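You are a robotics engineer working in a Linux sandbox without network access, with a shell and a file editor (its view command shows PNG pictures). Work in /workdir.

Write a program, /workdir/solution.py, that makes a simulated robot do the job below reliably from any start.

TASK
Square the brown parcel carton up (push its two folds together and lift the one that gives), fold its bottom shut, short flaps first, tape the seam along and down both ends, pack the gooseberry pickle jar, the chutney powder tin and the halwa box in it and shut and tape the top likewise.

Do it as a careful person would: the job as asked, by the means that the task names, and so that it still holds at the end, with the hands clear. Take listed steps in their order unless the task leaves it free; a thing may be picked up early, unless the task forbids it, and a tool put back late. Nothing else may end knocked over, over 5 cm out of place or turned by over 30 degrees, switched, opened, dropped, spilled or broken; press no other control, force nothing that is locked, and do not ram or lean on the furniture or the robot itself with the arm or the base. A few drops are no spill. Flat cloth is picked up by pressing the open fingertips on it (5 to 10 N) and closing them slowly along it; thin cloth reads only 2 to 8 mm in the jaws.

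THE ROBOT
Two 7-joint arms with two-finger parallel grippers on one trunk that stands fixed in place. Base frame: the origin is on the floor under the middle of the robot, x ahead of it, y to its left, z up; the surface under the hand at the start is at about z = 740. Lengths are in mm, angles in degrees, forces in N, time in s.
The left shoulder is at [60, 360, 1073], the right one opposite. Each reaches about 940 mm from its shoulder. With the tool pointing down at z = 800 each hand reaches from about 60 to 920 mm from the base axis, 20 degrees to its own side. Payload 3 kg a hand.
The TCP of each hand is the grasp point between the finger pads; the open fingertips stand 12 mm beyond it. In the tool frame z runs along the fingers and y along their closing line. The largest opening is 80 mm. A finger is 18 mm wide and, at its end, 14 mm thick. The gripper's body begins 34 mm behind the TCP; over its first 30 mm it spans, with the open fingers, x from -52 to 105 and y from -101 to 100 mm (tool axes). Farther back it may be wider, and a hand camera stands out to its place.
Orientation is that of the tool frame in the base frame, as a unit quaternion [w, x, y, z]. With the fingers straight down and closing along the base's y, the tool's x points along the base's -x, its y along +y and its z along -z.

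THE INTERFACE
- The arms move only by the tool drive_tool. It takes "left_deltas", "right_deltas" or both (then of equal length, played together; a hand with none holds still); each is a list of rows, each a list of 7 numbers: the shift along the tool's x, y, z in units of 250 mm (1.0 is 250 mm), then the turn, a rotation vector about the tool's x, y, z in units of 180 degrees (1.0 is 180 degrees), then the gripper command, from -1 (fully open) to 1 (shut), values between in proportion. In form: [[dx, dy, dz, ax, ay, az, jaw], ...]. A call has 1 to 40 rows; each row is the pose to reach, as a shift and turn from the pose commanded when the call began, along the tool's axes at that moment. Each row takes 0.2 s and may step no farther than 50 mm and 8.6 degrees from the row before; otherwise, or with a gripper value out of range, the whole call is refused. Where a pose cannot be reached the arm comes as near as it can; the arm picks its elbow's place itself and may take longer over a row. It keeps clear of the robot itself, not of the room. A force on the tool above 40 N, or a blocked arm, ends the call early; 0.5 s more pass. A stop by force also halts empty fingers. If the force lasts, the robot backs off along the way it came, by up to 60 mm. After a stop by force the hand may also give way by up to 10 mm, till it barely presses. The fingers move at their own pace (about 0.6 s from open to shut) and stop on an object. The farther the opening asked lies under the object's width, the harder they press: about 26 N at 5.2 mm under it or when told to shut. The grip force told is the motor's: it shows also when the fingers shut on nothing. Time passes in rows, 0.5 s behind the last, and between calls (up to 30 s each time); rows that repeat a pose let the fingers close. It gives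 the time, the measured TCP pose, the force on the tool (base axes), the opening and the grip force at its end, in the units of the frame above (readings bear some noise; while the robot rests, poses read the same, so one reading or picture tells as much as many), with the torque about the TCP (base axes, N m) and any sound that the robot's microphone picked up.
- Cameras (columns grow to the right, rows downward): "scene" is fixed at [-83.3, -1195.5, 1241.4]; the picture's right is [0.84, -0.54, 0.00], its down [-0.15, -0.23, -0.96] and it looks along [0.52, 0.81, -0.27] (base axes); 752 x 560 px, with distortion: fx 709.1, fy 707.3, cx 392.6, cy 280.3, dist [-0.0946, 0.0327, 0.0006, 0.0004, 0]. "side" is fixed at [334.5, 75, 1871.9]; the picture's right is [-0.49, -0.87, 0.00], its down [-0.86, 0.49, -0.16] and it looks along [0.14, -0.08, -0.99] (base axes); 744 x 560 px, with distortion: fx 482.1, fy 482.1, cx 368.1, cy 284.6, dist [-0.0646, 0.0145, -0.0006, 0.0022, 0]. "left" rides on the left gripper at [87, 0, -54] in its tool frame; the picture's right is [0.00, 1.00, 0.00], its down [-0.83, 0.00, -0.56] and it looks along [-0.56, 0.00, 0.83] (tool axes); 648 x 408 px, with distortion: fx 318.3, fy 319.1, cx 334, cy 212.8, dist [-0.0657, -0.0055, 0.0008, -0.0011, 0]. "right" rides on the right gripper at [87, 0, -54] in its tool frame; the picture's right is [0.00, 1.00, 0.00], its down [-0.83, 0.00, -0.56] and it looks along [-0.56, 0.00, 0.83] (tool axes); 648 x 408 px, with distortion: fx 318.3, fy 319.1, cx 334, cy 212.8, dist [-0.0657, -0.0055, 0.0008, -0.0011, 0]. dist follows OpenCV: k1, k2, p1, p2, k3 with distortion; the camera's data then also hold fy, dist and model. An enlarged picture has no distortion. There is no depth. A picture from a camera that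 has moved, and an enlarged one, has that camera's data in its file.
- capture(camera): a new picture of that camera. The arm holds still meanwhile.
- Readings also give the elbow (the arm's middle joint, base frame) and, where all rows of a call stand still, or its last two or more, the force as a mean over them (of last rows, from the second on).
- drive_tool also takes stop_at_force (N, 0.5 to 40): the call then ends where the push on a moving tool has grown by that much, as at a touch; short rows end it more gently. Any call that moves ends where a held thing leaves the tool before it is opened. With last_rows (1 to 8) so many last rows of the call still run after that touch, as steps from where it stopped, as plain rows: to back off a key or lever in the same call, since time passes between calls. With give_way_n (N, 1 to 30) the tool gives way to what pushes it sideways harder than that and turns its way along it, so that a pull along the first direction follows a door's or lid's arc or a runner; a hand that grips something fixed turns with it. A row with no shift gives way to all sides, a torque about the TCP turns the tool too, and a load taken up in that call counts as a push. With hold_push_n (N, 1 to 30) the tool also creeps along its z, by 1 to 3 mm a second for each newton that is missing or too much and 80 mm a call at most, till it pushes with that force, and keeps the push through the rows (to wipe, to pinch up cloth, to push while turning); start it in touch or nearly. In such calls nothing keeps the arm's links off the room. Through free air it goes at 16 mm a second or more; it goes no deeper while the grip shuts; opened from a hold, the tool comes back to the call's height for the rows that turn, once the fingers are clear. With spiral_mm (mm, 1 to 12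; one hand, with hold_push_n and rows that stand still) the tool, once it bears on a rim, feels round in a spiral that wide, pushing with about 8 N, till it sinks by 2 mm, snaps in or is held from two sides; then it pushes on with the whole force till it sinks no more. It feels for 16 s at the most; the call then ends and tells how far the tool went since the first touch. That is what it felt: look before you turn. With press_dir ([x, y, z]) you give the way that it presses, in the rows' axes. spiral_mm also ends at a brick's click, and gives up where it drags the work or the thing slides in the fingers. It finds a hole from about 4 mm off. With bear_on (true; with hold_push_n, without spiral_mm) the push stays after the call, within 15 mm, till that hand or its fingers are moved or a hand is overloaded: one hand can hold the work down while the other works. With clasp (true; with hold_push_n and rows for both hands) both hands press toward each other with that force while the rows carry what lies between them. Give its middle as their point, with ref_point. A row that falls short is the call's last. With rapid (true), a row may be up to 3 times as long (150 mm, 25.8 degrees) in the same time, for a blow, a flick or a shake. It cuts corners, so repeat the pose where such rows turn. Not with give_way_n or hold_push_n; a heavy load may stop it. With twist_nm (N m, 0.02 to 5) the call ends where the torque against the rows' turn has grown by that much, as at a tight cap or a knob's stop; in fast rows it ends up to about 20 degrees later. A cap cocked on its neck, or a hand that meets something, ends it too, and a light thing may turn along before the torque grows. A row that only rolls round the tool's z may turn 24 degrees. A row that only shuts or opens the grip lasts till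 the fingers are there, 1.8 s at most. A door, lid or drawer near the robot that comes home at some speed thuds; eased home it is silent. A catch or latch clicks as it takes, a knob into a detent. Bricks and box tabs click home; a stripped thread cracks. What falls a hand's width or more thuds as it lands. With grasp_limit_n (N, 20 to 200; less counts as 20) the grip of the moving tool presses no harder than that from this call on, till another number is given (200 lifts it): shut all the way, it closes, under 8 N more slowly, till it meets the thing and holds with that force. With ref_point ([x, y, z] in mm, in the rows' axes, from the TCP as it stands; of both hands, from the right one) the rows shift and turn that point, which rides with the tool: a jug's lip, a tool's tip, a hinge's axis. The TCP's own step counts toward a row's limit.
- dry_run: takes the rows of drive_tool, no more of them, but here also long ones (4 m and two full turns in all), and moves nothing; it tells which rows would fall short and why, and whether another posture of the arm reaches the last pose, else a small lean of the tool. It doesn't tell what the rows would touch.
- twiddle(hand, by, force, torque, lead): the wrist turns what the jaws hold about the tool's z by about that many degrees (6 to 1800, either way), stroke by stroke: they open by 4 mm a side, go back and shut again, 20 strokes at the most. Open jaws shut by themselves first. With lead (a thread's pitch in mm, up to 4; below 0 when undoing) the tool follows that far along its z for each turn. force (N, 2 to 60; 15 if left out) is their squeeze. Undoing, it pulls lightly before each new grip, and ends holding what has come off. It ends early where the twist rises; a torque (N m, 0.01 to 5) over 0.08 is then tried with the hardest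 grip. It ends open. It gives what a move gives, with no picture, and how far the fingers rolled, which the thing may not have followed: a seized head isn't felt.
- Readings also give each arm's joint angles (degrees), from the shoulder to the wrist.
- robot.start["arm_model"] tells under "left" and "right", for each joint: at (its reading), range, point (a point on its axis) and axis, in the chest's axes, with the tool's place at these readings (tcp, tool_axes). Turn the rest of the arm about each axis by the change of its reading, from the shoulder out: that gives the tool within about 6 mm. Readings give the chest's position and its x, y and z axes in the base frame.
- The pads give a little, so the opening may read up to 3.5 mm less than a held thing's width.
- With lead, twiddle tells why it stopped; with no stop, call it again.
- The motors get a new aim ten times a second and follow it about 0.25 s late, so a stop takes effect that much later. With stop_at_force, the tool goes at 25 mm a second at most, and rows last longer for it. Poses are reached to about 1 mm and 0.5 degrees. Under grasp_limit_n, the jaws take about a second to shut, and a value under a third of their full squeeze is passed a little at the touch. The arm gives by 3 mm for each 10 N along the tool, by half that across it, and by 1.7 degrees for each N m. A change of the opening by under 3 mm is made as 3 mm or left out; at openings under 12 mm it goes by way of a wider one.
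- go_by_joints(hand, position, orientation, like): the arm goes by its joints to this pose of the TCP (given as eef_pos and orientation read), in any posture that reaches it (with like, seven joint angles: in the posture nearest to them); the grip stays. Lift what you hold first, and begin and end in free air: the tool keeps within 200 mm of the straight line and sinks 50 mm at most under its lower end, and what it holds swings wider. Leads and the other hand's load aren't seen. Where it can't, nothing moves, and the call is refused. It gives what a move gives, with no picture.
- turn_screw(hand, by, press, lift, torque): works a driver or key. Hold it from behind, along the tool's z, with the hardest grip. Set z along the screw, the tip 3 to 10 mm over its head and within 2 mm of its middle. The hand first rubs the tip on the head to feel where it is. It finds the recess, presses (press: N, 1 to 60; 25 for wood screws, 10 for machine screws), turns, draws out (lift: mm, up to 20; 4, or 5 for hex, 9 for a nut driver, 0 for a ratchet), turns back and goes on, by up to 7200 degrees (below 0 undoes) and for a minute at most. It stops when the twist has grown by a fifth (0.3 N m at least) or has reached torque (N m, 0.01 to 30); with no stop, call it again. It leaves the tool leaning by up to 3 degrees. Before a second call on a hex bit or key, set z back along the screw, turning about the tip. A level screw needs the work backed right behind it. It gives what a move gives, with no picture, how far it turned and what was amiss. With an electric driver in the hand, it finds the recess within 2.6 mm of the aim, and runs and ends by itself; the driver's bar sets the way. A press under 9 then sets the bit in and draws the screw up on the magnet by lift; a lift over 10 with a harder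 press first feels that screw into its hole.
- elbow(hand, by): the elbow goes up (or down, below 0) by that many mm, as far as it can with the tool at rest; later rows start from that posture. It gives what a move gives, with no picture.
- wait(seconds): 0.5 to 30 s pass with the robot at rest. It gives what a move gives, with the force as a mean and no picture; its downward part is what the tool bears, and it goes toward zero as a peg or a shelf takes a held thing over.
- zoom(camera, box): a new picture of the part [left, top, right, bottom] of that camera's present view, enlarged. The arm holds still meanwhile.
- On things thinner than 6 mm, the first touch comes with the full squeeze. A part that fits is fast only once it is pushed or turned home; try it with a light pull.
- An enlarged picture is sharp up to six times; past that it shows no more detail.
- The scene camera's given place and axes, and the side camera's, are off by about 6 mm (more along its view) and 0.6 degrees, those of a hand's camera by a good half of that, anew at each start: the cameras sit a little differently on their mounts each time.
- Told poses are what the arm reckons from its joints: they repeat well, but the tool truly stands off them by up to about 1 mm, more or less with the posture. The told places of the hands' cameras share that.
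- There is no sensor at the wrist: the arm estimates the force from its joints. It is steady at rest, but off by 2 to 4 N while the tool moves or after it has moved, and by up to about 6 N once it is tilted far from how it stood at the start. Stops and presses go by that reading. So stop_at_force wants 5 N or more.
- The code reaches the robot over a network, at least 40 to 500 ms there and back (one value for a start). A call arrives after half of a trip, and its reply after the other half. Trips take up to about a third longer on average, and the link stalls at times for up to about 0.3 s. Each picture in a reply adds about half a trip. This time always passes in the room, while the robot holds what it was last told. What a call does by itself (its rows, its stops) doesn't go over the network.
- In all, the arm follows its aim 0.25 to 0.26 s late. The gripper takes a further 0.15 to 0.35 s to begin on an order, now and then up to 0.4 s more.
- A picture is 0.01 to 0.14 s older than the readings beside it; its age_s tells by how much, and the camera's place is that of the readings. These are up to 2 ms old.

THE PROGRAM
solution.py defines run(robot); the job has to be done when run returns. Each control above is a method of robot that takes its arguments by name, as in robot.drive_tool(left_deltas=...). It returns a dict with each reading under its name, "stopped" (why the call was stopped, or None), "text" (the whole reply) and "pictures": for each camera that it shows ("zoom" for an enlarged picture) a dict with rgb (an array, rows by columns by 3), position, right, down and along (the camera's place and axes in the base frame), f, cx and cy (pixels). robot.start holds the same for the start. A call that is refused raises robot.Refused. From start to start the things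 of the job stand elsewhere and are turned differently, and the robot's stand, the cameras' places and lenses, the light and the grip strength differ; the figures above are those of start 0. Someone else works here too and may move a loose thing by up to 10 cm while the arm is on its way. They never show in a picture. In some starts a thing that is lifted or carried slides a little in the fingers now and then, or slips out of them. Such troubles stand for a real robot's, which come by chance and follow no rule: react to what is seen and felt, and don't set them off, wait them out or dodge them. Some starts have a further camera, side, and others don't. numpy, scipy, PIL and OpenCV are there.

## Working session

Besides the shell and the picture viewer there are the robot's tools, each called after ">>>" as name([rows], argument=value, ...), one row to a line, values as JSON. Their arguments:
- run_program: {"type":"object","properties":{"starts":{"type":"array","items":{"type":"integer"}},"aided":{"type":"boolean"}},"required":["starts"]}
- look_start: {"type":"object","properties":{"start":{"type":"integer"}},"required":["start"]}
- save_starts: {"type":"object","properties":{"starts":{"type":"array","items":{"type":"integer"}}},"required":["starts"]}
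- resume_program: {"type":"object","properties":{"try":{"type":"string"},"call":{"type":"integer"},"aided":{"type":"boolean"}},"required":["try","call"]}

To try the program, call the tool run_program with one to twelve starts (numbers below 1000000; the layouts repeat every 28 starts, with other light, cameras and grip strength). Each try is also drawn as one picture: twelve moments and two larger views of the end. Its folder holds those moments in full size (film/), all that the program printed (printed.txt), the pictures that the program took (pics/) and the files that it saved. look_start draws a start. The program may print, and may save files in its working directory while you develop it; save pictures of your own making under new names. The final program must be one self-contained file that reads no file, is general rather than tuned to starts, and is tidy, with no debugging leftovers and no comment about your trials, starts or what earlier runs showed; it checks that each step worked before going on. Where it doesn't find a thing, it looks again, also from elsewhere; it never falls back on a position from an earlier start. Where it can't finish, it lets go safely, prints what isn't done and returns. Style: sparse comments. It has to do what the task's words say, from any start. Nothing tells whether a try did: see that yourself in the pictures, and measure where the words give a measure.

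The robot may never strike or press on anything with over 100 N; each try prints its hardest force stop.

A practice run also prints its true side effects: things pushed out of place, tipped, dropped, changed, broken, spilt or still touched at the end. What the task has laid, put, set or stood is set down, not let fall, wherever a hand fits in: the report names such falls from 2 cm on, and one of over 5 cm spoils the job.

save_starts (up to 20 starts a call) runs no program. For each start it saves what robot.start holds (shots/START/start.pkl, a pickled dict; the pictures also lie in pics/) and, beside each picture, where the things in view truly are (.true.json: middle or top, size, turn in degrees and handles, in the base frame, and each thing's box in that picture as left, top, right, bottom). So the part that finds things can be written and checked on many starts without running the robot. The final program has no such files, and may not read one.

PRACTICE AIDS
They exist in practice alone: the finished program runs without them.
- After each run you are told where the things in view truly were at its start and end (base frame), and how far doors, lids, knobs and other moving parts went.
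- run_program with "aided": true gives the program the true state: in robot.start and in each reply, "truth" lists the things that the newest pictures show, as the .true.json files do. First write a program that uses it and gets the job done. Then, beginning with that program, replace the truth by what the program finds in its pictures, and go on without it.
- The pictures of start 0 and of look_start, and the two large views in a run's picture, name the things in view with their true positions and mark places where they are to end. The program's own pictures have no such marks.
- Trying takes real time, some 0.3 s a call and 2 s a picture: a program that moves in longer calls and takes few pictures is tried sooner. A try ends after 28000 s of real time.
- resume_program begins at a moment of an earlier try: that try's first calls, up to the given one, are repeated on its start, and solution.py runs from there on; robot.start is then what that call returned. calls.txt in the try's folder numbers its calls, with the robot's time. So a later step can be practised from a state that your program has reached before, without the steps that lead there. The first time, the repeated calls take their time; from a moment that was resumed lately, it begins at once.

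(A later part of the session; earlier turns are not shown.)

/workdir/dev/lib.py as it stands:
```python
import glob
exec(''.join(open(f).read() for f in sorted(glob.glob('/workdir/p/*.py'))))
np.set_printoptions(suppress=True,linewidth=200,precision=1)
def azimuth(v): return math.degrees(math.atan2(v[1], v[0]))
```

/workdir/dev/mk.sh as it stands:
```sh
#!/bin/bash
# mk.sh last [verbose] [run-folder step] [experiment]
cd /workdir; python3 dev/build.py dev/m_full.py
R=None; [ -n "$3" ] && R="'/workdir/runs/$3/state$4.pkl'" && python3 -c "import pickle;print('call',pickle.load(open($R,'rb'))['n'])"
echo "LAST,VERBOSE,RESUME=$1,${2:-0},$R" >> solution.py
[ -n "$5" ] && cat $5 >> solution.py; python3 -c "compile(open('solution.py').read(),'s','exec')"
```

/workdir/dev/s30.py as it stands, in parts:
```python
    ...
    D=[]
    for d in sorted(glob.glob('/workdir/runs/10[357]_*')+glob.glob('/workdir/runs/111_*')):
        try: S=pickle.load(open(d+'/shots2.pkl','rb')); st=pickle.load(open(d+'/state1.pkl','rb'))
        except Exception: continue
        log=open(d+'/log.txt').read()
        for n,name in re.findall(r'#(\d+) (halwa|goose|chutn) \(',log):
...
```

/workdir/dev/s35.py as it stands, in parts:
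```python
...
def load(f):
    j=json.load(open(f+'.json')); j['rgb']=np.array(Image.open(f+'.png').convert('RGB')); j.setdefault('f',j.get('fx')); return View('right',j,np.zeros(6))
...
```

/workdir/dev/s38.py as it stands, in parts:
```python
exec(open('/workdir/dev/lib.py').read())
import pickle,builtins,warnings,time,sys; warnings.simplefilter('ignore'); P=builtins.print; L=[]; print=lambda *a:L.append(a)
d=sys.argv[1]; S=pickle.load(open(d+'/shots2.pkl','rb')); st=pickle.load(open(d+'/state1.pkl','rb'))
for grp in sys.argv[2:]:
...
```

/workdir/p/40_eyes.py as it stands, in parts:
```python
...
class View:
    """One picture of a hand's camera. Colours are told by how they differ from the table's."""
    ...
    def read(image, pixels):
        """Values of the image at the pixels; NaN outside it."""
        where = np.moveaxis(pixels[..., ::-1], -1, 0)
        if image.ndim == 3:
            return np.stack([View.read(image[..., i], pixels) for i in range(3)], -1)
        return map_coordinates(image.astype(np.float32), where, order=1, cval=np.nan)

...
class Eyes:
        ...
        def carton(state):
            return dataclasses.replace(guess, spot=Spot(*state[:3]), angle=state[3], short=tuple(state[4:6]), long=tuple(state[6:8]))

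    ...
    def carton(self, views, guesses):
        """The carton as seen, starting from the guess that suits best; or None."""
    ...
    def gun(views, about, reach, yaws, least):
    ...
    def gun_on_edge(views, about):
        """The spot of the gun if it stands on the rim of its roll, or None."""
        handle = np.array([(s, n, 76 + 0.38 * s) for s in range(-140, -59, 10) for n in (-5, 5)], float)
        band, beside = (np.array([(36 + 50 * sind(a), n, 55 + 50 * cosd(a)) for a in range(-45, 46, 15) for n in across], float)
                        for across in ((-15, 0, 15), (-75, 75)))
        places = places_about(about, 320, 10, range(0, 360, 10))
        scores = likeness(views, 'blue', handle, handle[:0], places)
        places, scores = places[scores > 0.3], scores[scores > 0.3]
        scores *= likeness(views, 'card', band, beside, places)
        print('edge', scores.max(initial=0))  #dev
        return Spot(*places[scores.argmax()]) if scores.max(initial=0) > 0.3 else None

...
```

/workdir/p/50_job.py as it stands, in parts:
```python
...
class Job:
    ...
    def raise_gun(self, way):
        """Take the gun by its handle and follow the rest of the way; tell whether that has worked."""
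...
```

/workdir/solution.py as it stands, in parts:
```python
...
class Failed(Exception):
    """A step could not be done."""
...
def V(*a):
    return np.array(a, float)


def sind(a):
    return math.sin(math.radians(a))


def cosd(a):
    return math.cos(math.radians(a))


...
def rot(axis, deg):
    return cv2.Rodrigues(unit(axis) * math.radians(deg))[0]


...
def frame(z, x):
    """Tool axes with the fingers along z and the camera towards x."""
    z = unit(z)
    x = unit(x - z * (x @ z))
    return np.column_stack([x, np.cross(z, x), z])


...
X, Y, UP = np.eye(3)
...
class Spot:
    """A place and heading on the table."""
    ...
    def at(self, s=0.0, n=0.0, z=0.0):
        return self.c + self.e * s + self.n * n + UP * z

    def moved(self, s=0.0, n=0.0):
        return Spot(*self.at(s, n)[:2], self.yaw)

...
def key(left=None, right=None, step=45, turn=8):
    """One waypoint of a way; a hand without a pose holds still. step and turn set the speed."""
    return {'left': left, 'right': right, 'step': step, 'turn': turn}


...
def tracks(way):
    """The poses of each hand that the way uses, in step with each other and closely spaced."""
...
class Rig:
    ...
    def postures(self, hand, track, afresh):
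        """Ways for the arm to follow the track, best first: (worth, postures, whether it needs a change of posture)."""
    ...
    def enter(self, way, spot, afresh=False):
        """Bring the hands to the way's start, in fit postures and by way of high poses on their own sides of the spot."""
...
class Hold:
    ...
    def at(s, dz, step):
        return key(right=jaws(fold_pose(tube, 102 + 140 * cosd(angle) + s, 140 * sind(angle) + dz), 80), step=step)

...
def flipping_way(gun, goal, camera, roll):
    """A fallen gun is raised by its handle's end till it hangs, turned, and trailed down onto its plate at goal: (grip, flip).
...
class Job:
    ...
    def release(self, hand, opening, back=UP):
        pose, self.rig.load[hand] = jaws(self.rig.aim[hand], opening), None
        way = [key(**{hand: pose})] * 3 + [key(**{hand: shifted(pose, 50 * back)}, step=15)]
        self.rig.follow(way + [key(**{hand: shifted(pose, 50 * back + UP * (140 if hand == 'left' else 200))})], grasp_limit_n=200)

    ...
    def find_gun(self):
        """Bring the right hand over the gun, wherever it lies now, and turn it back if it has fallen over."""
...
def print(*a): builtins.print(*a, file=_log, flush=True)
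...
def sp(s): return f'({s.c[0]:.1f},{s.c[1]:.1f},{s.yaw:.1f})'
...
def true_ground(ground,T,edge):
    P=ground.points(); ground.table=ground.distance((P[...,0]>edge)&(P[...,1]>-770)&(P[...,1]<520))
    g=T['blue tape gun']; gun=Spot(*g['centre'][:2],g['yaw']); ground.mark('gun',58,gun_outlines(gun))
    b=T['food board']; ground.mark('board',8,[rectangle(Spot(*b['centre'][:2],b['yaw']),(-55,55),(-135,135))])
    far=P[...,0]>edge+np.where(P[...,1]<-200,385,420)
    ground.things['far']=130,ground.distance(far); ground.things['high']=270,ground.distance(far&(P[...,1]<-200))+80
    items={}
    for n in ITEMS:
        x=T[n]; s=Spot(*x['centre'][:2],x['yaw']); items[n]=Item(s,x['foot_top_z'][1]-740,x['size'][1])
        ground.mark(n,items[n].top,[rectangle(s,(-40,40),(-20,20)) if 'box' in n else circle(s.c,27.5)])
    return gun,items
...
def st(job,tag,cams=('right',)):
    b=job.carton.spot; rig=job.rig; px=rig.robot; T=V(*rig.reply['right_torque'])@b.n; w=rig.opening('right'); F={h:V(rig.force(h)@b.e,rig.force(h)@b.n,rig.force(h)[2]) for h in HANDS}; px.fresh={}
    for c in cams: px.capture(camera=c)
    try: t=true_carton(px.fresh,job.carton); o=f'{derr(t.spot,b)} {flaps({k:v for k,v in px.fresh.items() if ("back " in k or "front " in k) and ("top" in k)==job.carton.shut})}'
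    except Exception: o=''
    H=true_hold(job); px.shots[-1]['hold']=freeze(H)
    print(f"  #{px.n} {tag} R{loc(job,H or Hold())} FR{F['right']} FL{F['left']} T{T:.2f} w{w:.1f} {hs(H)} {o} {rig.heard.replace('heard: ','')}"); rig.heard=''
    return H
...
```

```bash
cd /workdir && export OMP_NUM_THREADS=1 && sed -i 's/if scores.max(initial=0) > 0.3 else None/if scores.max(initial=0) > 0.45 else None/' p/40_eyes.py && cat > dev/s39.py <<'E'
exec(open('/workdir/dev/lib.py').read())
import pickle,builtins,warnings,time,sys; warnings.simplefilter('ignore'); P=builtins.print; L=[]; print=lambda *a:L.append(a)
out=[]
for i,d in enumerate(sorted(glob.glob('/workdir/runs/10[357]_*')+glob.glob('/workdir/runs/111_*'))):
    if i%2!=int(sys.argv[1]): continue
    try: S=pickle.load(open(d+'/shots2.pkl','rb')); st=pickle.load(open(d+'/state1.pkl','rb'))
    except Exception: continue
    mk=lambda s:View(s['hand'],s['pic'],st['mounts'][s['hand']]); o=[]
    if len([s for s in S if s['n']<=12])==6:
        L.clear(); g=Eyes.gun([mk(s) for s in S if s['n']<=12],Spot(580,-480,0),240,range(-48,73,8),0.3); o.append(f'{g and g.fallen}:{np.nanmax(L[0][4]):.1f}')
    for n in re.findall(r'#(\d+) gun \(',open(d+'/log.txt').read()):
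        s=[s for s in S if s['n']==int(n)][0]; x=s['truth'].get('blue tape gun')
        if int(n)<30 or not x: continue
        t=Spot(*x['centre'][:2],x['yaw']); L.clear(); g=Eyes.gun([mk(s)],t,112,t.yaw+np.arange(-72,73,8),0.65); o.append(f'{g and g.fallen}:{L[0][2]:.2f}:{L[0][4][0]:.1f}')
    P(d[-12:],' '.join(o).replace('False','F'))
E
(python3 dev/s39.py 0 > /tmp/a0 & python3 dev/s39.py 1 > /tmp/a1; wait); cat /tmp/a0 /tmp/a1
cat > dev/x_flip.py <<'E'

def gpeek(job,tag,cams=('scene',)):
    px=job.rig.robot; px.fresh={}
    for c in cams: px.capture(camera=c)
    x=px.fresh.get('blue tape gun'); o=''
    if x: o=f"c{V(*x['centre'])} yaw{x['yaw']} z{x['foot_top_z']}"
    print(f"  #{px.n} {tag} {o}")
def worth(self,way): return max((f[0] for f in self.rig.postures('right',tracks(sum(way,[]))['right'],False)),default=-99)
def edge_way(gun,goal,side,yaw):
    a,d,g,f=flipping_way(gun.moved(0,-35),goal,-1,1); f=f[:7]; H=Spot(*goal.c[:2],yaw); R0=frame(H.e*sind(-25)-UP*cosd(25),-H.e)
    f+=[key(right=(H.at(0,0,320),frame(-UP,-H.e),0),step=25),key(right=(H.at(0,0,320),R0,0),step=25)]; R1=frame(-H.e*sind(11)-UP*cosd(11),-H.e)
    for t in range(0,67,6): f.append(key(right=(H.at(0,side*(285*sind(t)+t*0.3),285*cosd(t)+20+t*0.5),rot(-side*H.e,t)@R1,0),step=18))
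    return a,d,g,f
def experiment(self):
    self.find_gun(); self.gun_home=self.gun
    for dx,dy,side,yaw in GOALS:
        goal=Spot(*self.gun_home.c[:2]+V(dx,dy),0); way=edge_way(self.gun,goal,side,yaw)
        print('EDGE',sp(goal),worth(self,way)); self.rig.enter(sum(way,[]),self.carton.spot)
        if self.raise_gun(way): self.release('right',80,-self.rig.aim['right'][1][:,2])
        gpeek(self,'dropped'); self.find_gun(); gpeek(self,'found')
    raise Failed('end of experiment')
_tip=Job.tip_gun
def tip(self): print('TIP',sp(self.gun)); _tip(self); gpeek(self,'tipped')
_flip=Job.flip_gun
def flip(self,goal): print('FLIP',sp(self.gun)); _flip(self,goal); gpeek(self,'flipped')
Job.push_open=experiment; Job.tip_gun=tip; Job.flip_gun=flip
GOALS=[(100,-60,1,90),(100,-60,-1,-90),(100,-80,1,70)]
E
dev/mk.sh 1 0 "" "" dev/x_flip.py; echo "NOTES=0; import warnings; warnings.simplefilter('ignore')" >> solution.py
```

```text
/103_start57 F:1.0 F:0.86:1.0 F:0.95:1.0
/103_start62 F:1.0 F:0.93:1.0 F:0.86:1.0
/103_start77 F:1.0 F:0.91:1.0 F:0.94:1.0
105_start100 F:1.0 F:1.00:1.0 F:1.00:1.0
/105_start92 F:1.0 F:0.82:1.0 F:0.81:1.0
/105_start94 F:1.0 F:0.83:1.0 F:0.83:1.0
/105_start98 F:1.0 F:0.88:1.0 F:0.86:1.0
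107_start101 F:1.0 F:0.97:1.0
107_start103 F:1.0 F:0.83:1.0 F:0.92:1.0
107_start106 F:1.0
107_start111 F:1.0 F:0.90:1.0 F:0.84:1.0
111_start112 F:1.0 F:0.86:1.0 F:0.84:1.0 F:0.83:1.0 F:0.99:1.0
111_start114 F:1.0 F:0.82:1.0 F:0.80:1.0 F:0.82:1.0 F:0.80:1.0
111_start116 F:1.0 F:0.92:1.0 F:0.85:1.0 F:0.98:1.0 F:0.90:1.0 F:0.90:1.0 F:0.90:1.0
111_start118 F:1.0 F:0.79:1.0 F:0.85:1.0 F:0.84:1.0 F:0.90:1.0
111_start120 F:1.0 F:0.89:1.0 F:0.89:1.0 F:0.91:1.0 F:0.90:1.0
/103_start58 F:1.0 F:0.80:1.0 F:0.81:1.0 F:0.76:1.0
/103_start68 F:1.0 F:0.92:1.0 F:0.84:1.0
/103_start80 F:1.0 F:0.89:1.0 F:0.86:1.0 F:0.86:1.0
105_start101 F:1.0 F:0.97:1.0 F:0.82:1.0
/105_start93 F:1.0 F:0.87:1.0 F:0.85:1.0
/105_start95 F:1.0 F:0.82:1.0 F:0.86:1.0
/105_start99 F:1.0 F:0.78:1.0 F:0.81:1.0
107_start102 F:1.0 F:0.85:1.0 F:0.86:1.0
107_start104 F:1.0 F:0.95:1.0 F:0.82:1.0
107_start107 F:1.0 F:0.82:1.0 F:0.84:1.0
111_start106 F:1.0 F:0.79:1.0 F:0.80:1.0 F:0.91:1.0 F:0.81:1.0
111_start113 F:1.0 F:0.89:1.0 F:0.83:1.0 F:0.84:1.0 F:0.94:1.0
111_start115 F:1.0 F:0.79:1.0 F:0.85:1.0 F:0.80:1.0 F:1.00:1.0
111_start117 F:1.0 F:0.76:1.0 F:0.83:1.0 F:0.82:1.0 F:0.91:1.0
111_start119 F:1.0 F:0.91:1.0 F:0.88:1.0 F:0.87:1.0 F:0.89:1.0
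2095 lines
```

>>> run_program(starts=[130], aided=true)

```text
start 130: the program ran to its end; ended at 274 s after 183 calls; force stops 0; side effects: none; picture: runs/115_start130/film.png
truly, at the start (base frame, mm): brown parcel carton middle [540.0, -110.0, 742.0], turned -90.0 degrees; gooseberry pickle jar middle [552.0, 243.0, 782.0], turned -125.0 degrees; brown parcel carton inside top [495.0, -110.0, 813.0], turned -90.0 degrees; chutney powder tin middle [626.0, 192.0, 783.0], turned -125.0 degrees; halwa box middle [700.0, 141.0, 778.0], turned -125.0 degrees; brown parcel carton back top flap middle [626.0, -250.0, 751.0], turned to 0.0 degrees (shut 90.0, open 0.0); brown parcel carton back wall middle [540.0, -250.0, 751.0], turned to 178.0 degrees (shut 90.0, open 0.0); brown parcel carton front top flap middle [626.0, -110.0, 742.0], turned to 0.0 degrees (shut 90.0, open 0.0); brown parcel carton back bottom flap middle [454.0, -250.0, 751.0], turned to 0.0 degrees (shut 90.0, open 0.0); brown parcel carton left top flap middle [622.0, -80.0, 748.0], turned to 0.0 degrees (shut 90.0, open 0.0); food board middle [626.0, 192.0, 744.0], turned -125.0 degrees; brown parcel carton right bottom flap middle [458.0, -280.0, 744.0], turned to -0.0 degrees (shut 90.0, open 0.0); brown parcel carton left wall middle [540.0, -80.0, 748.0], turned to 2.0 degrees (shut 90.0, open 0.0); blue tape gun middle [570.0, -480.0, 769.0], turned 10.0 degrees; brown parcel carton front bottom flap middle [454.0, -110.0, 742.0], turned to 0.0 degrees (shut 90.0, open 0.0); brown parcel carton left bottom flap middle [458.0, -80.0, 748.0], turned to 0.0 degrees (shut 90.0, open 0.0)
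truly, at the end (base frame, mm): brown parcel carton middle [540.0, -110.0, 742.0], turned -90.0 degrees; gooseberry pickle jar middle [552.0, 243.0, 782.0], turned -125.0 degrees; brown parcel carton inside top [495.0, -110.0, 813.0], turned -90.0 degrees; chutney powder tin middle [626.0, 192.0, 783.0], turned -125.0 degrees; halwa box middle [700.0, 141.0, 778.0], turned -125.0 degrees; blue tape gun middle [477.0, -502.0, 789.0], turned 48.0 degrees; brown parcel carton right bottom flap middle [458.0, -280.0, 744.0], turned to -0.0 degrees (shut 90.0, open 0.0); brown parcel carton back bottom flap middle [454.0, -250.0, 751.0], turned to 0.0 degrees (shut 90.0, open 0.0)
truly, parts that move: brown parcel carton back top flap turns from 90 (shut) to 0 (open) degrees: 0 at the start, 0 to 0 on the way, 0 at the end; brown parcel carton back wall turns from 90 (shut) to 0 (open) degrees: 178 at the start, 178 to 178 on the way, 178 at the end; brown parcel carton front top flap turns from 90 (shut) to 0 (open) degrees: 0 at the start, 0 to 0 on the way, 0 at the end; brown parcel carton back bottom flap turns from 90 (shut) to 0 (open) degrees: 0 at the start, 0 to 0 on the way, 0 at the end; brown parcel carton left top flap turns from 90 (shut) to 0 (open) degrees: 0 at the start, 0 to 0 on the way, 0 at the end; brown parcel carton right bottom flap turns from 90 (shut) to 0 (open) degrees: -0 at the start, -0 to -0 on the way, -0 at the end; brown parcel carton left wall turns from 90 (shut) to 0 (open) degrees: 2 at the start, 2 to 2 on the way, 2 at the end; brown parcel carton front bottom flap turns from 90 (shut) to 0 (open) degrees: 0 at the start, 0 to 0 on the way, 0 at the end
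```

```bash
cd /workdir && for s in 130; do grep -v "^item\|halwa\|goose\|chutn\|MOVED\|^gun\|fit\|~~~\|go_by\|^  File\|^    [a-z]" runs/115_start$s/log.txt | cut -c1-170 ; done
```

```text
== 0 find the things #0 t0 real0
  #12 gun ('(569.3,-480.1,8.2)', False) None None
  work (490.0,-120.0,233.5)
== 1 push the carton open #17 t22 real28
  #21 gun ('(570.0,-481.3,9.7)', False) (-0.2,-1.3,-0.3) [570.0, -480.0, 769.0]
EDGE (670.0,-541.3,0.0) -3.6320297937804384
   #22 dry right hand would fall short: row 39 (row 39: joint 4, 7 at its end (1 is at the shoulder); short by 28.0 mm and 6.0 degrees; another posture of the arm reaches
Interrupted: a pose is out of reach
   #37 dry right hand would fall short: row 1, 2, 3, 4 (row 1: the arm would meet the robot's body; short by 351.0 mm and 66.0 degrees; another posture of the arm reaches
  #49 gun None None [506.0, -537.0, 789.0]
  #59 gun ('(508.7,-498.1,47.0)', True) (17.6,34.7,24.0) [506.0, -537.0, 789.0]
  #63 gun None None [506.0, -537.0, 789.0]
  #73 gun ('(502.8,-499.9,47.6)', True) (11.5,35.4,24.6) [506.0, -537.0, 789.0]
  #77 gun ('(502.3,-500.9,47.5)', True) (10.7,34.7,24.5) [506.0, -537.0, 789.0]
FLIP (502.3,-500.9,47.5)
  #85 flipped c[ 477. -502.  789.] yaw48.0 z[676.0, 903.0]
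  #89 gun None None [477.0, -502.0, 789.0]
  #99 gun ('(454.2,-473.0,71.6)', True) (6.3,36.3,23.6) [477.0, -502.0, 789.0]
  #103 gun None None [477.0, -502.0, 789.0]
  #113 gun ('(453.1,-473.1,70.5)', True) (5.5,37.1,22.5) [477.0, -502.0, 789.0]
  #117 gun None None [477.0, -502.0, 789.0]
  #127 gun ('(453.7,-472.3,70.2)', True) (6.5,37.2,22.2) [477.0, -502.0, 789.0]
  #131 gun None None [477.0, -502.0, 789.0]
  #141 gun ('(453.0,-472.8,70.5)', True) (5.7,37.4,22.5) [477.0, -502.0, 789.0]
  #145 gun None None [477.0, -502.0, 789.0]
  #155 gun ('(453.2,-473.4,71.3)', True) (5.4,36.8,23.3) [477.0, -502.0, 789.0]
  #159 gun None None [477.0, -502.0, 789.0]
  #169 gun ('(453.2,-472.8,70.4)', True) (5.8,37.2,22.4) [477.0, -502.0, 789.0]
  #173 gun None None [477.0, -502.0, 789.0]
  #183 gun ('(453.5,-473.2,71.3)', True) (5.7,36.7,23.3) [477.0, -502.0, 789.0]
Traceback (most recent call last):
<run_path>.Failed: the tape gun is not to be seen

== end #183 t273 real281
```

```bash
cd /workdir && ls && wc -l p/*.py && cat p/40_eyes.py
```

```text
cl.py
dev
exp1.py
exp2.py
exp3.py
final1.py
fl.py
fp.py
gun.py
kin.py
kt.py
kt10.py
kt2.py
kt3.py
kt4.py
kt5.py
kt6.py
kt7.py
kt8.py
kt9.py
last.sh
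lay.py
lib0.py
lib1.py
log.txt
mont.py
off.py
p
p_bak2
p_bak3
p_bak4
p_bak5
p_ok1
pics
pk.py
runs
shots
solution.py
sq.py
start0
t1.py
view
  113 p/00_base.py
   94 p/10_arm.py
   65 p/15_ground.py
  280 p/20_rig.py
   94 p/30_poses.py
  288 p/35_ways.py
   98 p/38_models.py
  389 p/40_eyes.py
  107 p/45_layout.py
  416 p/50_job.py
 1944 total


# ---------------------------------------------------------------- vision

def chroma(rgb):
    red, green, blue = np.moveaxis(np.log(rgb + 4.0), -1, 0)
    return blue - red, green - (red + blue) / 2


def opened(mask, size):
    return cv2.morphologyEx(mask.astype(np.uint8), cv2.MORPH_OPEN, np.ones((size, size), np.uint8)) > 0


class View:
    """One picture of a hand's camera. Colours are told by how they differ from the table's."""

    def __init__(self, hand, picture, mount):
        self.hand, self.rgb = hand, picture['rgb'].astype(np.float32)
        self.told = np.array(picture['position'], float), np.column_stack([picture[k] for k in ('right', 'down', 'along')])
        self.lens = np.array([[picture['f'], 0, picture['cx']], [0, picture.get('fy', picture['f']), picture['cy']], [0, 0, 1]])
        self.distortion = np.array(picture.get('dist', np.zeros(5)), float)
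        self.remount(mount)
        smooth = cv2.GaussianBlur(self.rgb, (0, 0), 0.8)
        cool, green = chroma(smooth)
        light = smooth.mean(-1)
        table = (cool > 0.1) & (cool < 0.6) & (green > 0.02) & (light > 50)
        if table.mean() > 0.02:
            cool, green = cool - np.median(cool[table]), green - np.median(green[table])
        else:
            cool, green = cool - 0.27, green - 0.06
        warm = (cool < -0.6) & (light > 22)
        self.masks = {'table': (cool > -0.16) & (cool < 0.3) & (green > -0.05) & (green < 0.1) & (light > 25),
                      'blue': (cool > 0.4) & (light > 25), 'card': warm & (green > -0.1) & (green < 0.26),
                      'orange': warm & (cool < -1.1) & (abs(green) < 0.2), 'yellow': warm & (green > 0.22),
                      'red': (cool / 2 + green < -1.05) & (light > 15)}

    def remount(self, mount):
        """Correct the told place of the camera by a shift and a turn in its own axes."""
        self.origin = self.told[0] + self.told[1] @ mount[:3]
        self.axes = self.told[1] @ cv2.Rodrigues(np.radians(mount[3:]))[0]

    def pixels(self, points):
        local = (points - self.origin) @ self.axes
        depth = np.maximum(local[..., 2], 1e-3)
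        x, y = np.clip(local[..., 0] / depth, -1.4, 1.4), np.clip(local[..., 1] / depth, -1.4, 1.4)
        (k1, k2, p1, p2), r = self.distortion[:4], x * x + y * y
        gain = 1 + k1 * r + k2 * r * r
        x, y = x * gain + 2 * p1 * x * y + p2 * (r + 2 * x * x), y * gain + p1 * (r + 2 * y * y) + 2 * p2 * x * y
        return np.stack([x * self.lens[0, 0] + self.lens[0, 2], y * self.lens[1, 1] + self.lens[1, 2]], -1)

    def sights(self, pixels):
        """Directions of the pixels in the camera's axes."""
        if not len(pixels):
            return np.empty((0, 3))
        flat = cv2.undistortPoints(np.array(pixels, float)[:, None], self.lens, self.distortion)[:, 0]
        sights = np.column_stack([flat, np.ones(len(flat))])
        return sights / np.linalg.norm(sights, axis=1, keepdims=True)

    @staticmethod
    def read(image, pixels):
        """Values of the image at the pixels; NaN outside it."""
        where = np.moveaxis(pixels[..., ::-1], -1, 0)
        if image.ndim == 3:
            return np.stack([View.read(image[..., i], pixels) for i in range(3)], -1)
        return map_coordinates(image.astype(np.float32), where, order=1, cval=np.nan)

    def share(self, colour, points):
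        return self.read(self.masks[colour], self.pixels(points))

    def card_edge(self):
        """Pixels, to a fraction, where card borders on the table."""
        card, table = (self.masks[colour].astype(np.float32) for colour in ('card', 'table'))
        field = cv2.GaussianBlur(card - table, (0, 0), 1.5)
        inner = field > 0
        rows, columns = np.nonzero(inner & (cv2.erode(inner.astype(np.uint8), np.eye(3, dtype=np.uint8) | 1) == 0))
        pixels = np.column_stack([columns, rows]).astype(float)
        inward = np.column_stack([g[rows, columns] for g in np.gradient(field)[::-1]])
        inward /= np.linalg.norm(inward, axis=1, keepdims=True) + 1e-9
        keep = (self.read(card, pixels + 2 * inward) > 0.9) & (self.read(table, pixels - 4 * inward) > 0.9)
        pixels, inward, offsets = pixels[keep], inward[keep], np.arange(-4, 2.1, 0.5)
        profile = self.read(self.rgb[..., 0] - self.rgb[..., 2], pixels[:, None] + offsets[:, None] * inward[:, None])
        level = np.clip((profile - profile[:, :1]) / (profile[:, -1:] - profile[:, :1] + 1e-6), 0, 1)
        return pixels + (offsets[-1] + 0.25 - 0.5 * level.sum(1))[:, None] * inward

    def evidence(self):
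        """Sights of the card's edges and of the bare table."""
        rows, columns = np.nonzero(cv2.erode(self.masks['table'].astype(np.uint8), np.ones((5, 5), np.uint8))[::7, ::7])
        return self.sights(self.card_edge()[::2]), self.sights(7 * np.column_stack([columns, rows]))


def miss_distance(origin, rays, panels):
    """By how much each ray passes the nearest panel; negative where it meets one."""
    middles, axes, halves = panels
    along = np.einsum('rk,pak->rpa', rays, axes)
    start = np.einsum('pk,pak->pa', origin - middles, axes)
    a, b = np.roll(along, 1, 2), np.roll(along, 2, 2)
    apart = abs(np.roll(start, 1, 1) * b - np.roll(start, 2, 1) * a) - np.roll(halves, 1, 1) * abs(b) - np.roll(halves, 2, 1) * abs(a)
    return (apart / (np.hypot(a, b) + 1e-9)).max(2).min(1)


def set_out(points, places):
    """The points of a thing at each of the places (x, y, yaw)."""
    c, s = np.cos(np.radians(places[:, 2:])), np.sin(np.radians(places[:, 2:]))
    x, y, z = points[:, 0], points[:, 1], points[:, 2]
    return np.stack([places[:, :1] + c * x - s * y, places[:, 1:2] + s * x + c * y, np.broadcast_to(TABLE + z, (len(places), len(z)))], -1)


def places_about(spot, reach, step, yaws):
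    offsets = np.arange(-(reach // step), reach // step + 1) * step
    return np.array([(spot.c[0] + x, spot.c[1] + y, yaw) for x in offsets for y in offsets for yaw in yaws], float)


def apart_from(spots, places):
    for spot in spots:
        places = places[np.linalg.norm(places[:, :2] - spot.c[:2], axis=1) > 40]
    return places


def likeness(views, colour, inside, outside, places):
    """How well the colour covers the points inside, and spares those outside, with the thing at each place."""
    scores = np.full((len(views), len(places)), np.nan)
    for score, view in zip(scores, views):
        middle = view.share(colour, set_out(inside[::len(inside) // 4], places))
        score[np.isfinite(middle).all(1)] = 0
        likely = np.nansum(middle, 1) > 1
        covered, spilt = (view.share(colour, set_out(points, places[likely])) for points in (inside, outside))
        score[likely] = np.where(np.isfinite(covered).mean(1) > 0.7, np.nan_to_num(covered, nan=0.5).mean(1)
                                 - np.nan_to_num(spilt).sum(1) / max(1, len(outside)), np.nan)
    return np.nansum(scores, 0) / np.maximum(np.isfinite(scores).sum(0), min(2, len(views)) * 0.65)


def match(views, colour, rim, z, places):
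    """Scores of the places for a coloured top face with this rim."""
    inside, outside = (np.vstack([rim[:, :3] + rim[:, 3:] * d for d in ds]) + UP * z for ds in ((-4, -11), (9,)))
    return likeness(views, colour, inside, outside, places)


def trace(views, rim, spot, z):
    """Fit the rim at height z to the colour edges beside it. Returns the place and the share of edges that agree."""
    state = V(*spot.c[:2], spot.yaw)

    def posed(state):
        turn = rot(UP, state[2])
        return rim[:, :3] @ turn.T + V(state[0], state[1], TABLE + z), rim[:, 3:] @ turn.T

    def misses(state):
        points, normals = posed(state)
        out = []
        for view, chosen, rays in edges:
            hits = view.origin + rays * ((points[chosen, 2] - view.origin[2]) / rays[:, 2])[:, None]
            out.append(((hits - points[chosen]) * normals[chosen]).sum(1))
        return np.concatenate(out + [(state - first) * V(0.01, 0.01, 0.02)])

    first = state
    for reach in (8, 5, 3):
        points, normals = posed(state)
        offsets, edges = np.arange(-reach, reach + 0.1, 0.25), []
        for view in views:
            pixels = view.pixels(points[:, None] + offsets[:, None] * normals[:, None])
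            change = gaussian_filter1d(view.read(view.rgb, pixels), 3, axis=1, order=1, mode='nearest')
            strength = np.linalg.norm(change, axis=2) * (1 - 0.4 * (offsets / reach) ** 2)
            facing = ((view.origin - points) * normals).sum(1) / (view.origin[2] - points[:, 2])
            chosen = np.flatnonzero(np.isfinite(strength).all(1) & (facing < 0.1))
            edges.append((view, chosen, view.sights(pixels[chosen, strength[chosen].argmax(1)]) @ view.axes.T))
        state = least_squares(misses, state, loss='cauchy', f_scale=0.8).x
    left = abs(misses(state)[:-3])
    return Spot(*state), float((left < 1.5).sum() / max(len(left), 0.4 * len(rim)))


class Eyes:
    def __init__(self, rig, ground):
        self.rig, self.ground = rig, ground
        self.mounts = {h: np.zeros(6) for h in HANDS}

    def take(self, hands=HANDS):
        self.rig.send('wait', seconds=0.5)
        return [View(h, self.rig.robot.capture(camera=h)['pictures'][h], self.mounts[h]) for h in hands]

    @staticmethod
    def seek_carton(views, guess, reach, turn):
        """The guess, moved to where card best covers it."""
        middles, axes, halves = dataclasses.replace(guess, spot=Spot(0, 0, 0)).panels()
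        inside = np.vstack([middles + (axes[:, 0] * (halves[:, :1] - 4) * a + axes[:, 1] * (halves[:, 1:2] - 4) * b)
                            for a, b in ((0, 0), (-1, -1), (-1, 1), (1, -1), (1, 1), (0, -1), (0, 1))]) - TABLE * UP
        spot = guess.spot
        for step, turn_step in ((20, 8), (6, 2)):
            places = places_about(spot, reach, step, spot.yaw + np.arange(-(turn // turn_step), turn // turn_step + 1) * turn_step)
            away = np.linalg.norm(places - V(*guess.spot.c[:2], guess.spot.yaw), axis=1)
            spot, reach, turn = Spot(*places[np.argmax(likeness(views, 'card', inside, inside[:0], places) - 5e-5 * away)]), 18, 6
        return dataclasses.replace(guess, spot=spot)

    def fit_carton(self, views, guess, calibrate=False):
        """Fit the carton's silhouette; also returns the share of it that agrees. The flat carton serves to calibrate the cameras."""
        def carton(state):
            return dataclasses.replace(guess, spot=Spot(*state[:3]), angle=state[3], short=tuple(state[4:6]), long=tuple(state[6:8]))

        def near(state, edge, bare):
            """The sights of card edges and of bare table that pass within these distances."""
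            return [[sights[miss_distance(view.origin, sights @ view.axes.T, carton(state).panels()) < reach]
                     for sights, reach in zip(view.evidence, (edge, bare))] for view in views]

        def misses(state, data):
            panels, edges, bare = carton(state).panels(), [], []
            for view, sights in zip(views, data):
                if calibrate:
                    view.remount(state[8:].reshape(2, 6)[HANDS.index(view.hand)])
                edges.append(miss_distance(view.origin, sights[0] @ view.axes.T, panels))
                bare.append(np.minimum(miss_distance(view.origin, sights[1] @ view.axes.T, panels), 0))
            return np.concatenate(edges), np.concatenate(bare)

        def refined(state, scale, data):
            def costs(state):
                miss = np.concatenate(misses(state, data))
                return np.r_[scale * np.sign(miss) * np.sqrt(np.log1p((miss / scale) ** 2)), 4 * (state - likely) / spread]

            return least_squares(costs, state, x_scale=np.minimum(spread, 2), max_nfev=15).x

        def support(state, data):
            edges, bare = misses(state, data)
            return np.maximum(1 - (edges / 5) ** 2, -1.0 * (edges < 0)).sum() - 2 * (bare < -4).sum()

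        corner, flaps = (0.3, 0.1) if calibrate else (3 if guess.shut else 15, 20 if guess.standing else 5)
        angle = 90 if guess.shut else guess.angle
        likely = np.r_[guess.spot.c[:2], guess.spot.yaw, angle, guess.short, guess.long, np.zeros(12 * calibrate)]
        spread = np.r_[100, 100, 30, corner, [flaps] * 4, np.tile([2.5, 2.5, 2.5, 0.25, 0.25, 0.25], 2 * calibrate)]
        state = refined(likely, 6, near(likely, 45, 25))
        # A flap may stand at any angle.
        for flap in range(4, 8) if guess.standing else ():
            data, trials = near(state, 75, 75), np.tile(state, (32, 1))
            trials[:, flap] = np.r_[state[flap], likely[flap], -82:93:6]
            state = max(trials, key=lambda trial: support(trial, data) - min(12, 0.4 * abs(trial[flap] - likely[flap])))
            likely[flap] = state[flap]
        state = refined(state, 1.5, near(state, 15, 15))
        edges, bare = misses(state, near(state, 12, 0))
        if calibrate:
            self.mounts = dict(zip(HANDS, state[8:].reshape(2, 6)))
        good = (abs(edges) < 3).sum()
        return carton(state), float(good / max(len(edges) + 3 * (bare < -4).sum(), 60))

    def carton(self, views, guesses):
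        """The carton as seen, starting from the guess that suits best; or None."""
        fits = []
        for seeking, guess in itertools.product((False, True), guesses):
            fits.append(self.fit_carton(views, self.seek_carton(views, guess, 140, 48) if seeking else guess))
            if fits[-1][1] > 0.87:
                break
        found, agreeing = max(fits, key=lambda fit: fit[1])
        return found if agreeing > 0.7 else None

    @staticmethod
    def taped(views, carton):
        """Whether the seam and its ends down the walls are more orange all along than the card beside them."""
        box, top = carton.spot, carton.hinge + 6
        faces = [(UP, [(s, top) for s in range(-92, 93, 8)])]
        faces += [(side * box.e, [(side * 104, top - depth) for depth in range(10, 31, 4)]) for side in (-1, 1)]
        least = []
        for normal, line in faces:
            points = np.array([[box.at(s, n, z) for n in (-14, -8, 8, 14, -50, -40, 40, 50)] for s, z in line])
            contrast = np.zeros(len(line))
            for view in views:
                if unit(view.origin - points[0, 0]) @ normal > 0.35:
                    cool = chroma(view.read(view.rgb, view.pixels(points)))[0]
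                    contrast = np.fmax(contrast, cool[:, 4:].mean(1) - cool[:, :4].mean(1))
            least.append(contrast.min())
        print('seam', np.round(least, 2))  #dev
        return min(least) > 0.2

    @staticmethod
    def gun(views, about, reach, yaws, least):
        places = places_about(about, reach, 8, yaws)
        for fallen, (rim, roll, plate) in GUN_LOOKS.items():
            blue = rim[:, :3] - 7 * rim[:, 3:]
            scores = likeness(views, 'blue', blue, plate, places) * likeness(views, 'card', roll, roll[:0], places)
            spot, agreeing = trace(views, rim, Spot(*places[scores.argmax()]), 0)
            core = set_out(blue[blue[:, 0] > -10], V(*spot.c[:2], spot.yaw)[None])[0]
            print('gun', fallen, scores.max().round(2), round(agreeing, 2), np.round([view.share('blue', core).mean() for view in views], 1))  #dev
            if scores.max() > least and agreeing > 0.6 and any(view.share('blue', core).mean() > 0.5 for view in views):
                return Item(spot, 58, fallen)
        return None

    @staticmethod
    def gun_on_edge(views, about):
        """The spot of the gun if it stands on the rim of its roll, or None."""
        handle = np.array([(s, n, 76 + 0.38 * s) for s in range(-140, -59, 10) for n in (-5, 5)], float)
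        band, beside = (np.array([(36 + 50 * sind(a), n, 55 + 50 * cosd(a)) for a in range(-45, 46, 15) for n in across], float)
                        for across in ((-15, 0, 15), (-75, 75)))
        places = places_about(about, 320, 10, range(0, 360, 10))
        scores = likeness(views, 'blue', handle, handle[:0], places)
        places, scores = places[scores > 0.3], scores[scores > 0.3]
        scores *= likeness(views, 'card', band, beside, places)
        print('edge', scores.max(initial=0))  #dev
        return Spot(*places[scores.argmax()]) if scores.max(initial=0) > 0.45 else None

    @staticmethod
    def hold(view, pose):
        """How the gun sits in the hand at this pose, from the outline of its handle; or None."""
        def misses(state):
            roller, axes = Hold(*state).place(pose)
            handle = (roller + axes @ V(-233.5, 33, 0))[None], axes.T[None], V(57, 5.3, 8)[None]
            return miss_distance(view.origin, rays, handle) - 6

        blue = opened(view.masks['blue'], 5).astype(np.uint8)
        rays = view.sights(np.argwhere(blue > cv2.erode(blue, None))[:, ::-1]) @ view.axes.T
        state = first = V(*dataclasses.astuple(Hold()))
        rays = rays[misses(first) < 25]
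        for scale in (8, 3, 1):
            state = least_squares(lambda s: np.r_[misses(s), 0.3 * (s - first)], state, loss='cauchy', f_scale=scale).x
        print('hold', state, (abs(misses(state)) < 1.5).sum(), len(rays))  #dev
        if (abs(misses(state)) < 1.5).sum() < max(100, 0.45 * len(rays)):
            return None
        state[1] -= np.clip(state[1] - first[1], -3, 3)
        return Hold(*state)

    @staticmethod
    def item(views, name, about, reach, others, least):
        """The upright item near the spot about, or None; others are the spots of items that are not meant."""
        kind = KINDS[name]
        places = apart_from(others, places_about(about, reach, 5, kind.yaws))
        scores = match(views, kind.colour, kind.rim, kind.height + 6, places)
        best = np.argmax(scores - 0.15 / reach * np.linalg.norm(places[:, :2] - about.c[:2], axis=1))
        alike = (scores > scores[best] - 0.06) & (abs(places - places[best]) < V(25, 25, 1)).all(1)
        spot = trace(views, kind.rim, Spot(*places[alike].mean(0)), kind.height + 6)[0]
        beside = set_out(kind.rim[:, :3] + 6 * kind.rim[:, 3:], V(*spot.c[:2], spot.yaw)[None])[0]
        on_table = np.nan_to_num([view.share('table', beside) for view in views]).max(0).mean()
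        top = kind.height + BOARD * (on_table < 0.45)
        spot, agreeing = trace(views, kind.rim, spot, top)
        print('item', name[:5], scores[best].round(2), round(agreeing, 2), on_table.round(2))  #dev
        return Item(spot, top) if scores[best] > least and agreeing > 0.5 else None

    @staticmethod
    def fallen_item(views, name, about, reach, others):
        """The jar or tin on its side, told by its red bands, its label and its lid; or None."""
        def scores(places):
            bands = likeness(views, 'red', hoops(kind.bands), hoops((-12, 0)), places)
            likely = bands > 0.5 * bands.max()
            lid = likeness(views, 'yellow', hoops([kind.height / 2 - 5]), hoops([kind.height / 2 + 14]), places[likely])
            bands[likely] *= 0.5 + 0.5 * lid
            return bands * likely

        kind = KINDS[name]
        if not kind.bands:
            return None
        places = apart_from(others, places_about(about, reach, 4, range(0, 360, 15)))
        spot = Spot(*places[scores(places).argmax()])
        places = places_about(spot, 14, 1.4, spot.yaw + np.arange(-18, 19, 3))
        rated = scores(places)
        print('fallen', name[:5], rated.max().round(2))  #dev
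        return Item(Spot(*places[rated > rated.max() - 0.06].mean(0)), 62, True) if rated.max() > (0.55 if reach < 200 else 0.4) else None

    @staticmethod
    def inside(views, name, spot):
        """Whether one of the views shows the item's top near this spot in the carton."""
        kind = KINDS[name]
        score = max(match([view], kind.colour, kind.rim, kind.height + FLOOR, places_about(spot, 20, 5, kind.yaws)).max() for view in views)
        print('inside', name[:5], score)  #dev
        return score > 0.5

    def items(self, views):
        """All items that can be found. The jar's lid is the brighter of the two."""
        found = {}
        for name in KINDS:
            item = self.item(views, name, Spot(600, 160, 0), 300, [other.spot for other in found.values()], 0.3)
            if item:
                found[name] = item
        if JAR in found and TIN in found:
            def brightness(item):
                lid = disc(16)[:, :3] + item.spot.at(0, 0, item.top)
                return np.nanmedian([view.read(view.rgb[..., 1], view.pixels(lid)) for view in views])

            found[TIN], found[JAR] = sorted((found[JAR], found[TIN]), key=brightness)
        return found

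    def map_table(self, views, carton, gun, items):
        """Enter the table's edges and whatever else stands on it in the map."""
        ground, points = self.ground, self.ground.points()
        free = opened(np.any([view.share('table', points) > 0.9 for view in views], 0), 5)
        flat = ground.fill([rectangle(carton.spot, (-112, 252), (-133, 133))])
        labels = cv2.connectedComponents((free | flat).astype(np.uint8))[1]
        free &= labels == labels[flat][0]
        ground.table = ground.distance(ground.fill([cv2.boxPoints(cv2.minAreaRect(points[free][:, :2].astype(np.float32)))]))
        ground.mark('gun', 58, gun_outlines(gun))
        for name, item in items.items():
            ground.mark(name, item.top, [KINDS[name].outline(item.spot)])
        rest = opened((ground.table < -12) & ~free & ~flat & (ground.things['gun'][1] > 25), 3)
        tall = opened(rest & (np.min([ground.things[name][1] for name in items], 0) > 70), 9)
        ground.things['low'] = 8, ground.distance(rest) - 5
        ground.things['tall'] = 130, ground.distance(tall)
        ground.things['high'] = 270, np.maximum(ground.distance(tall), 70 - ground.distance(free))
```

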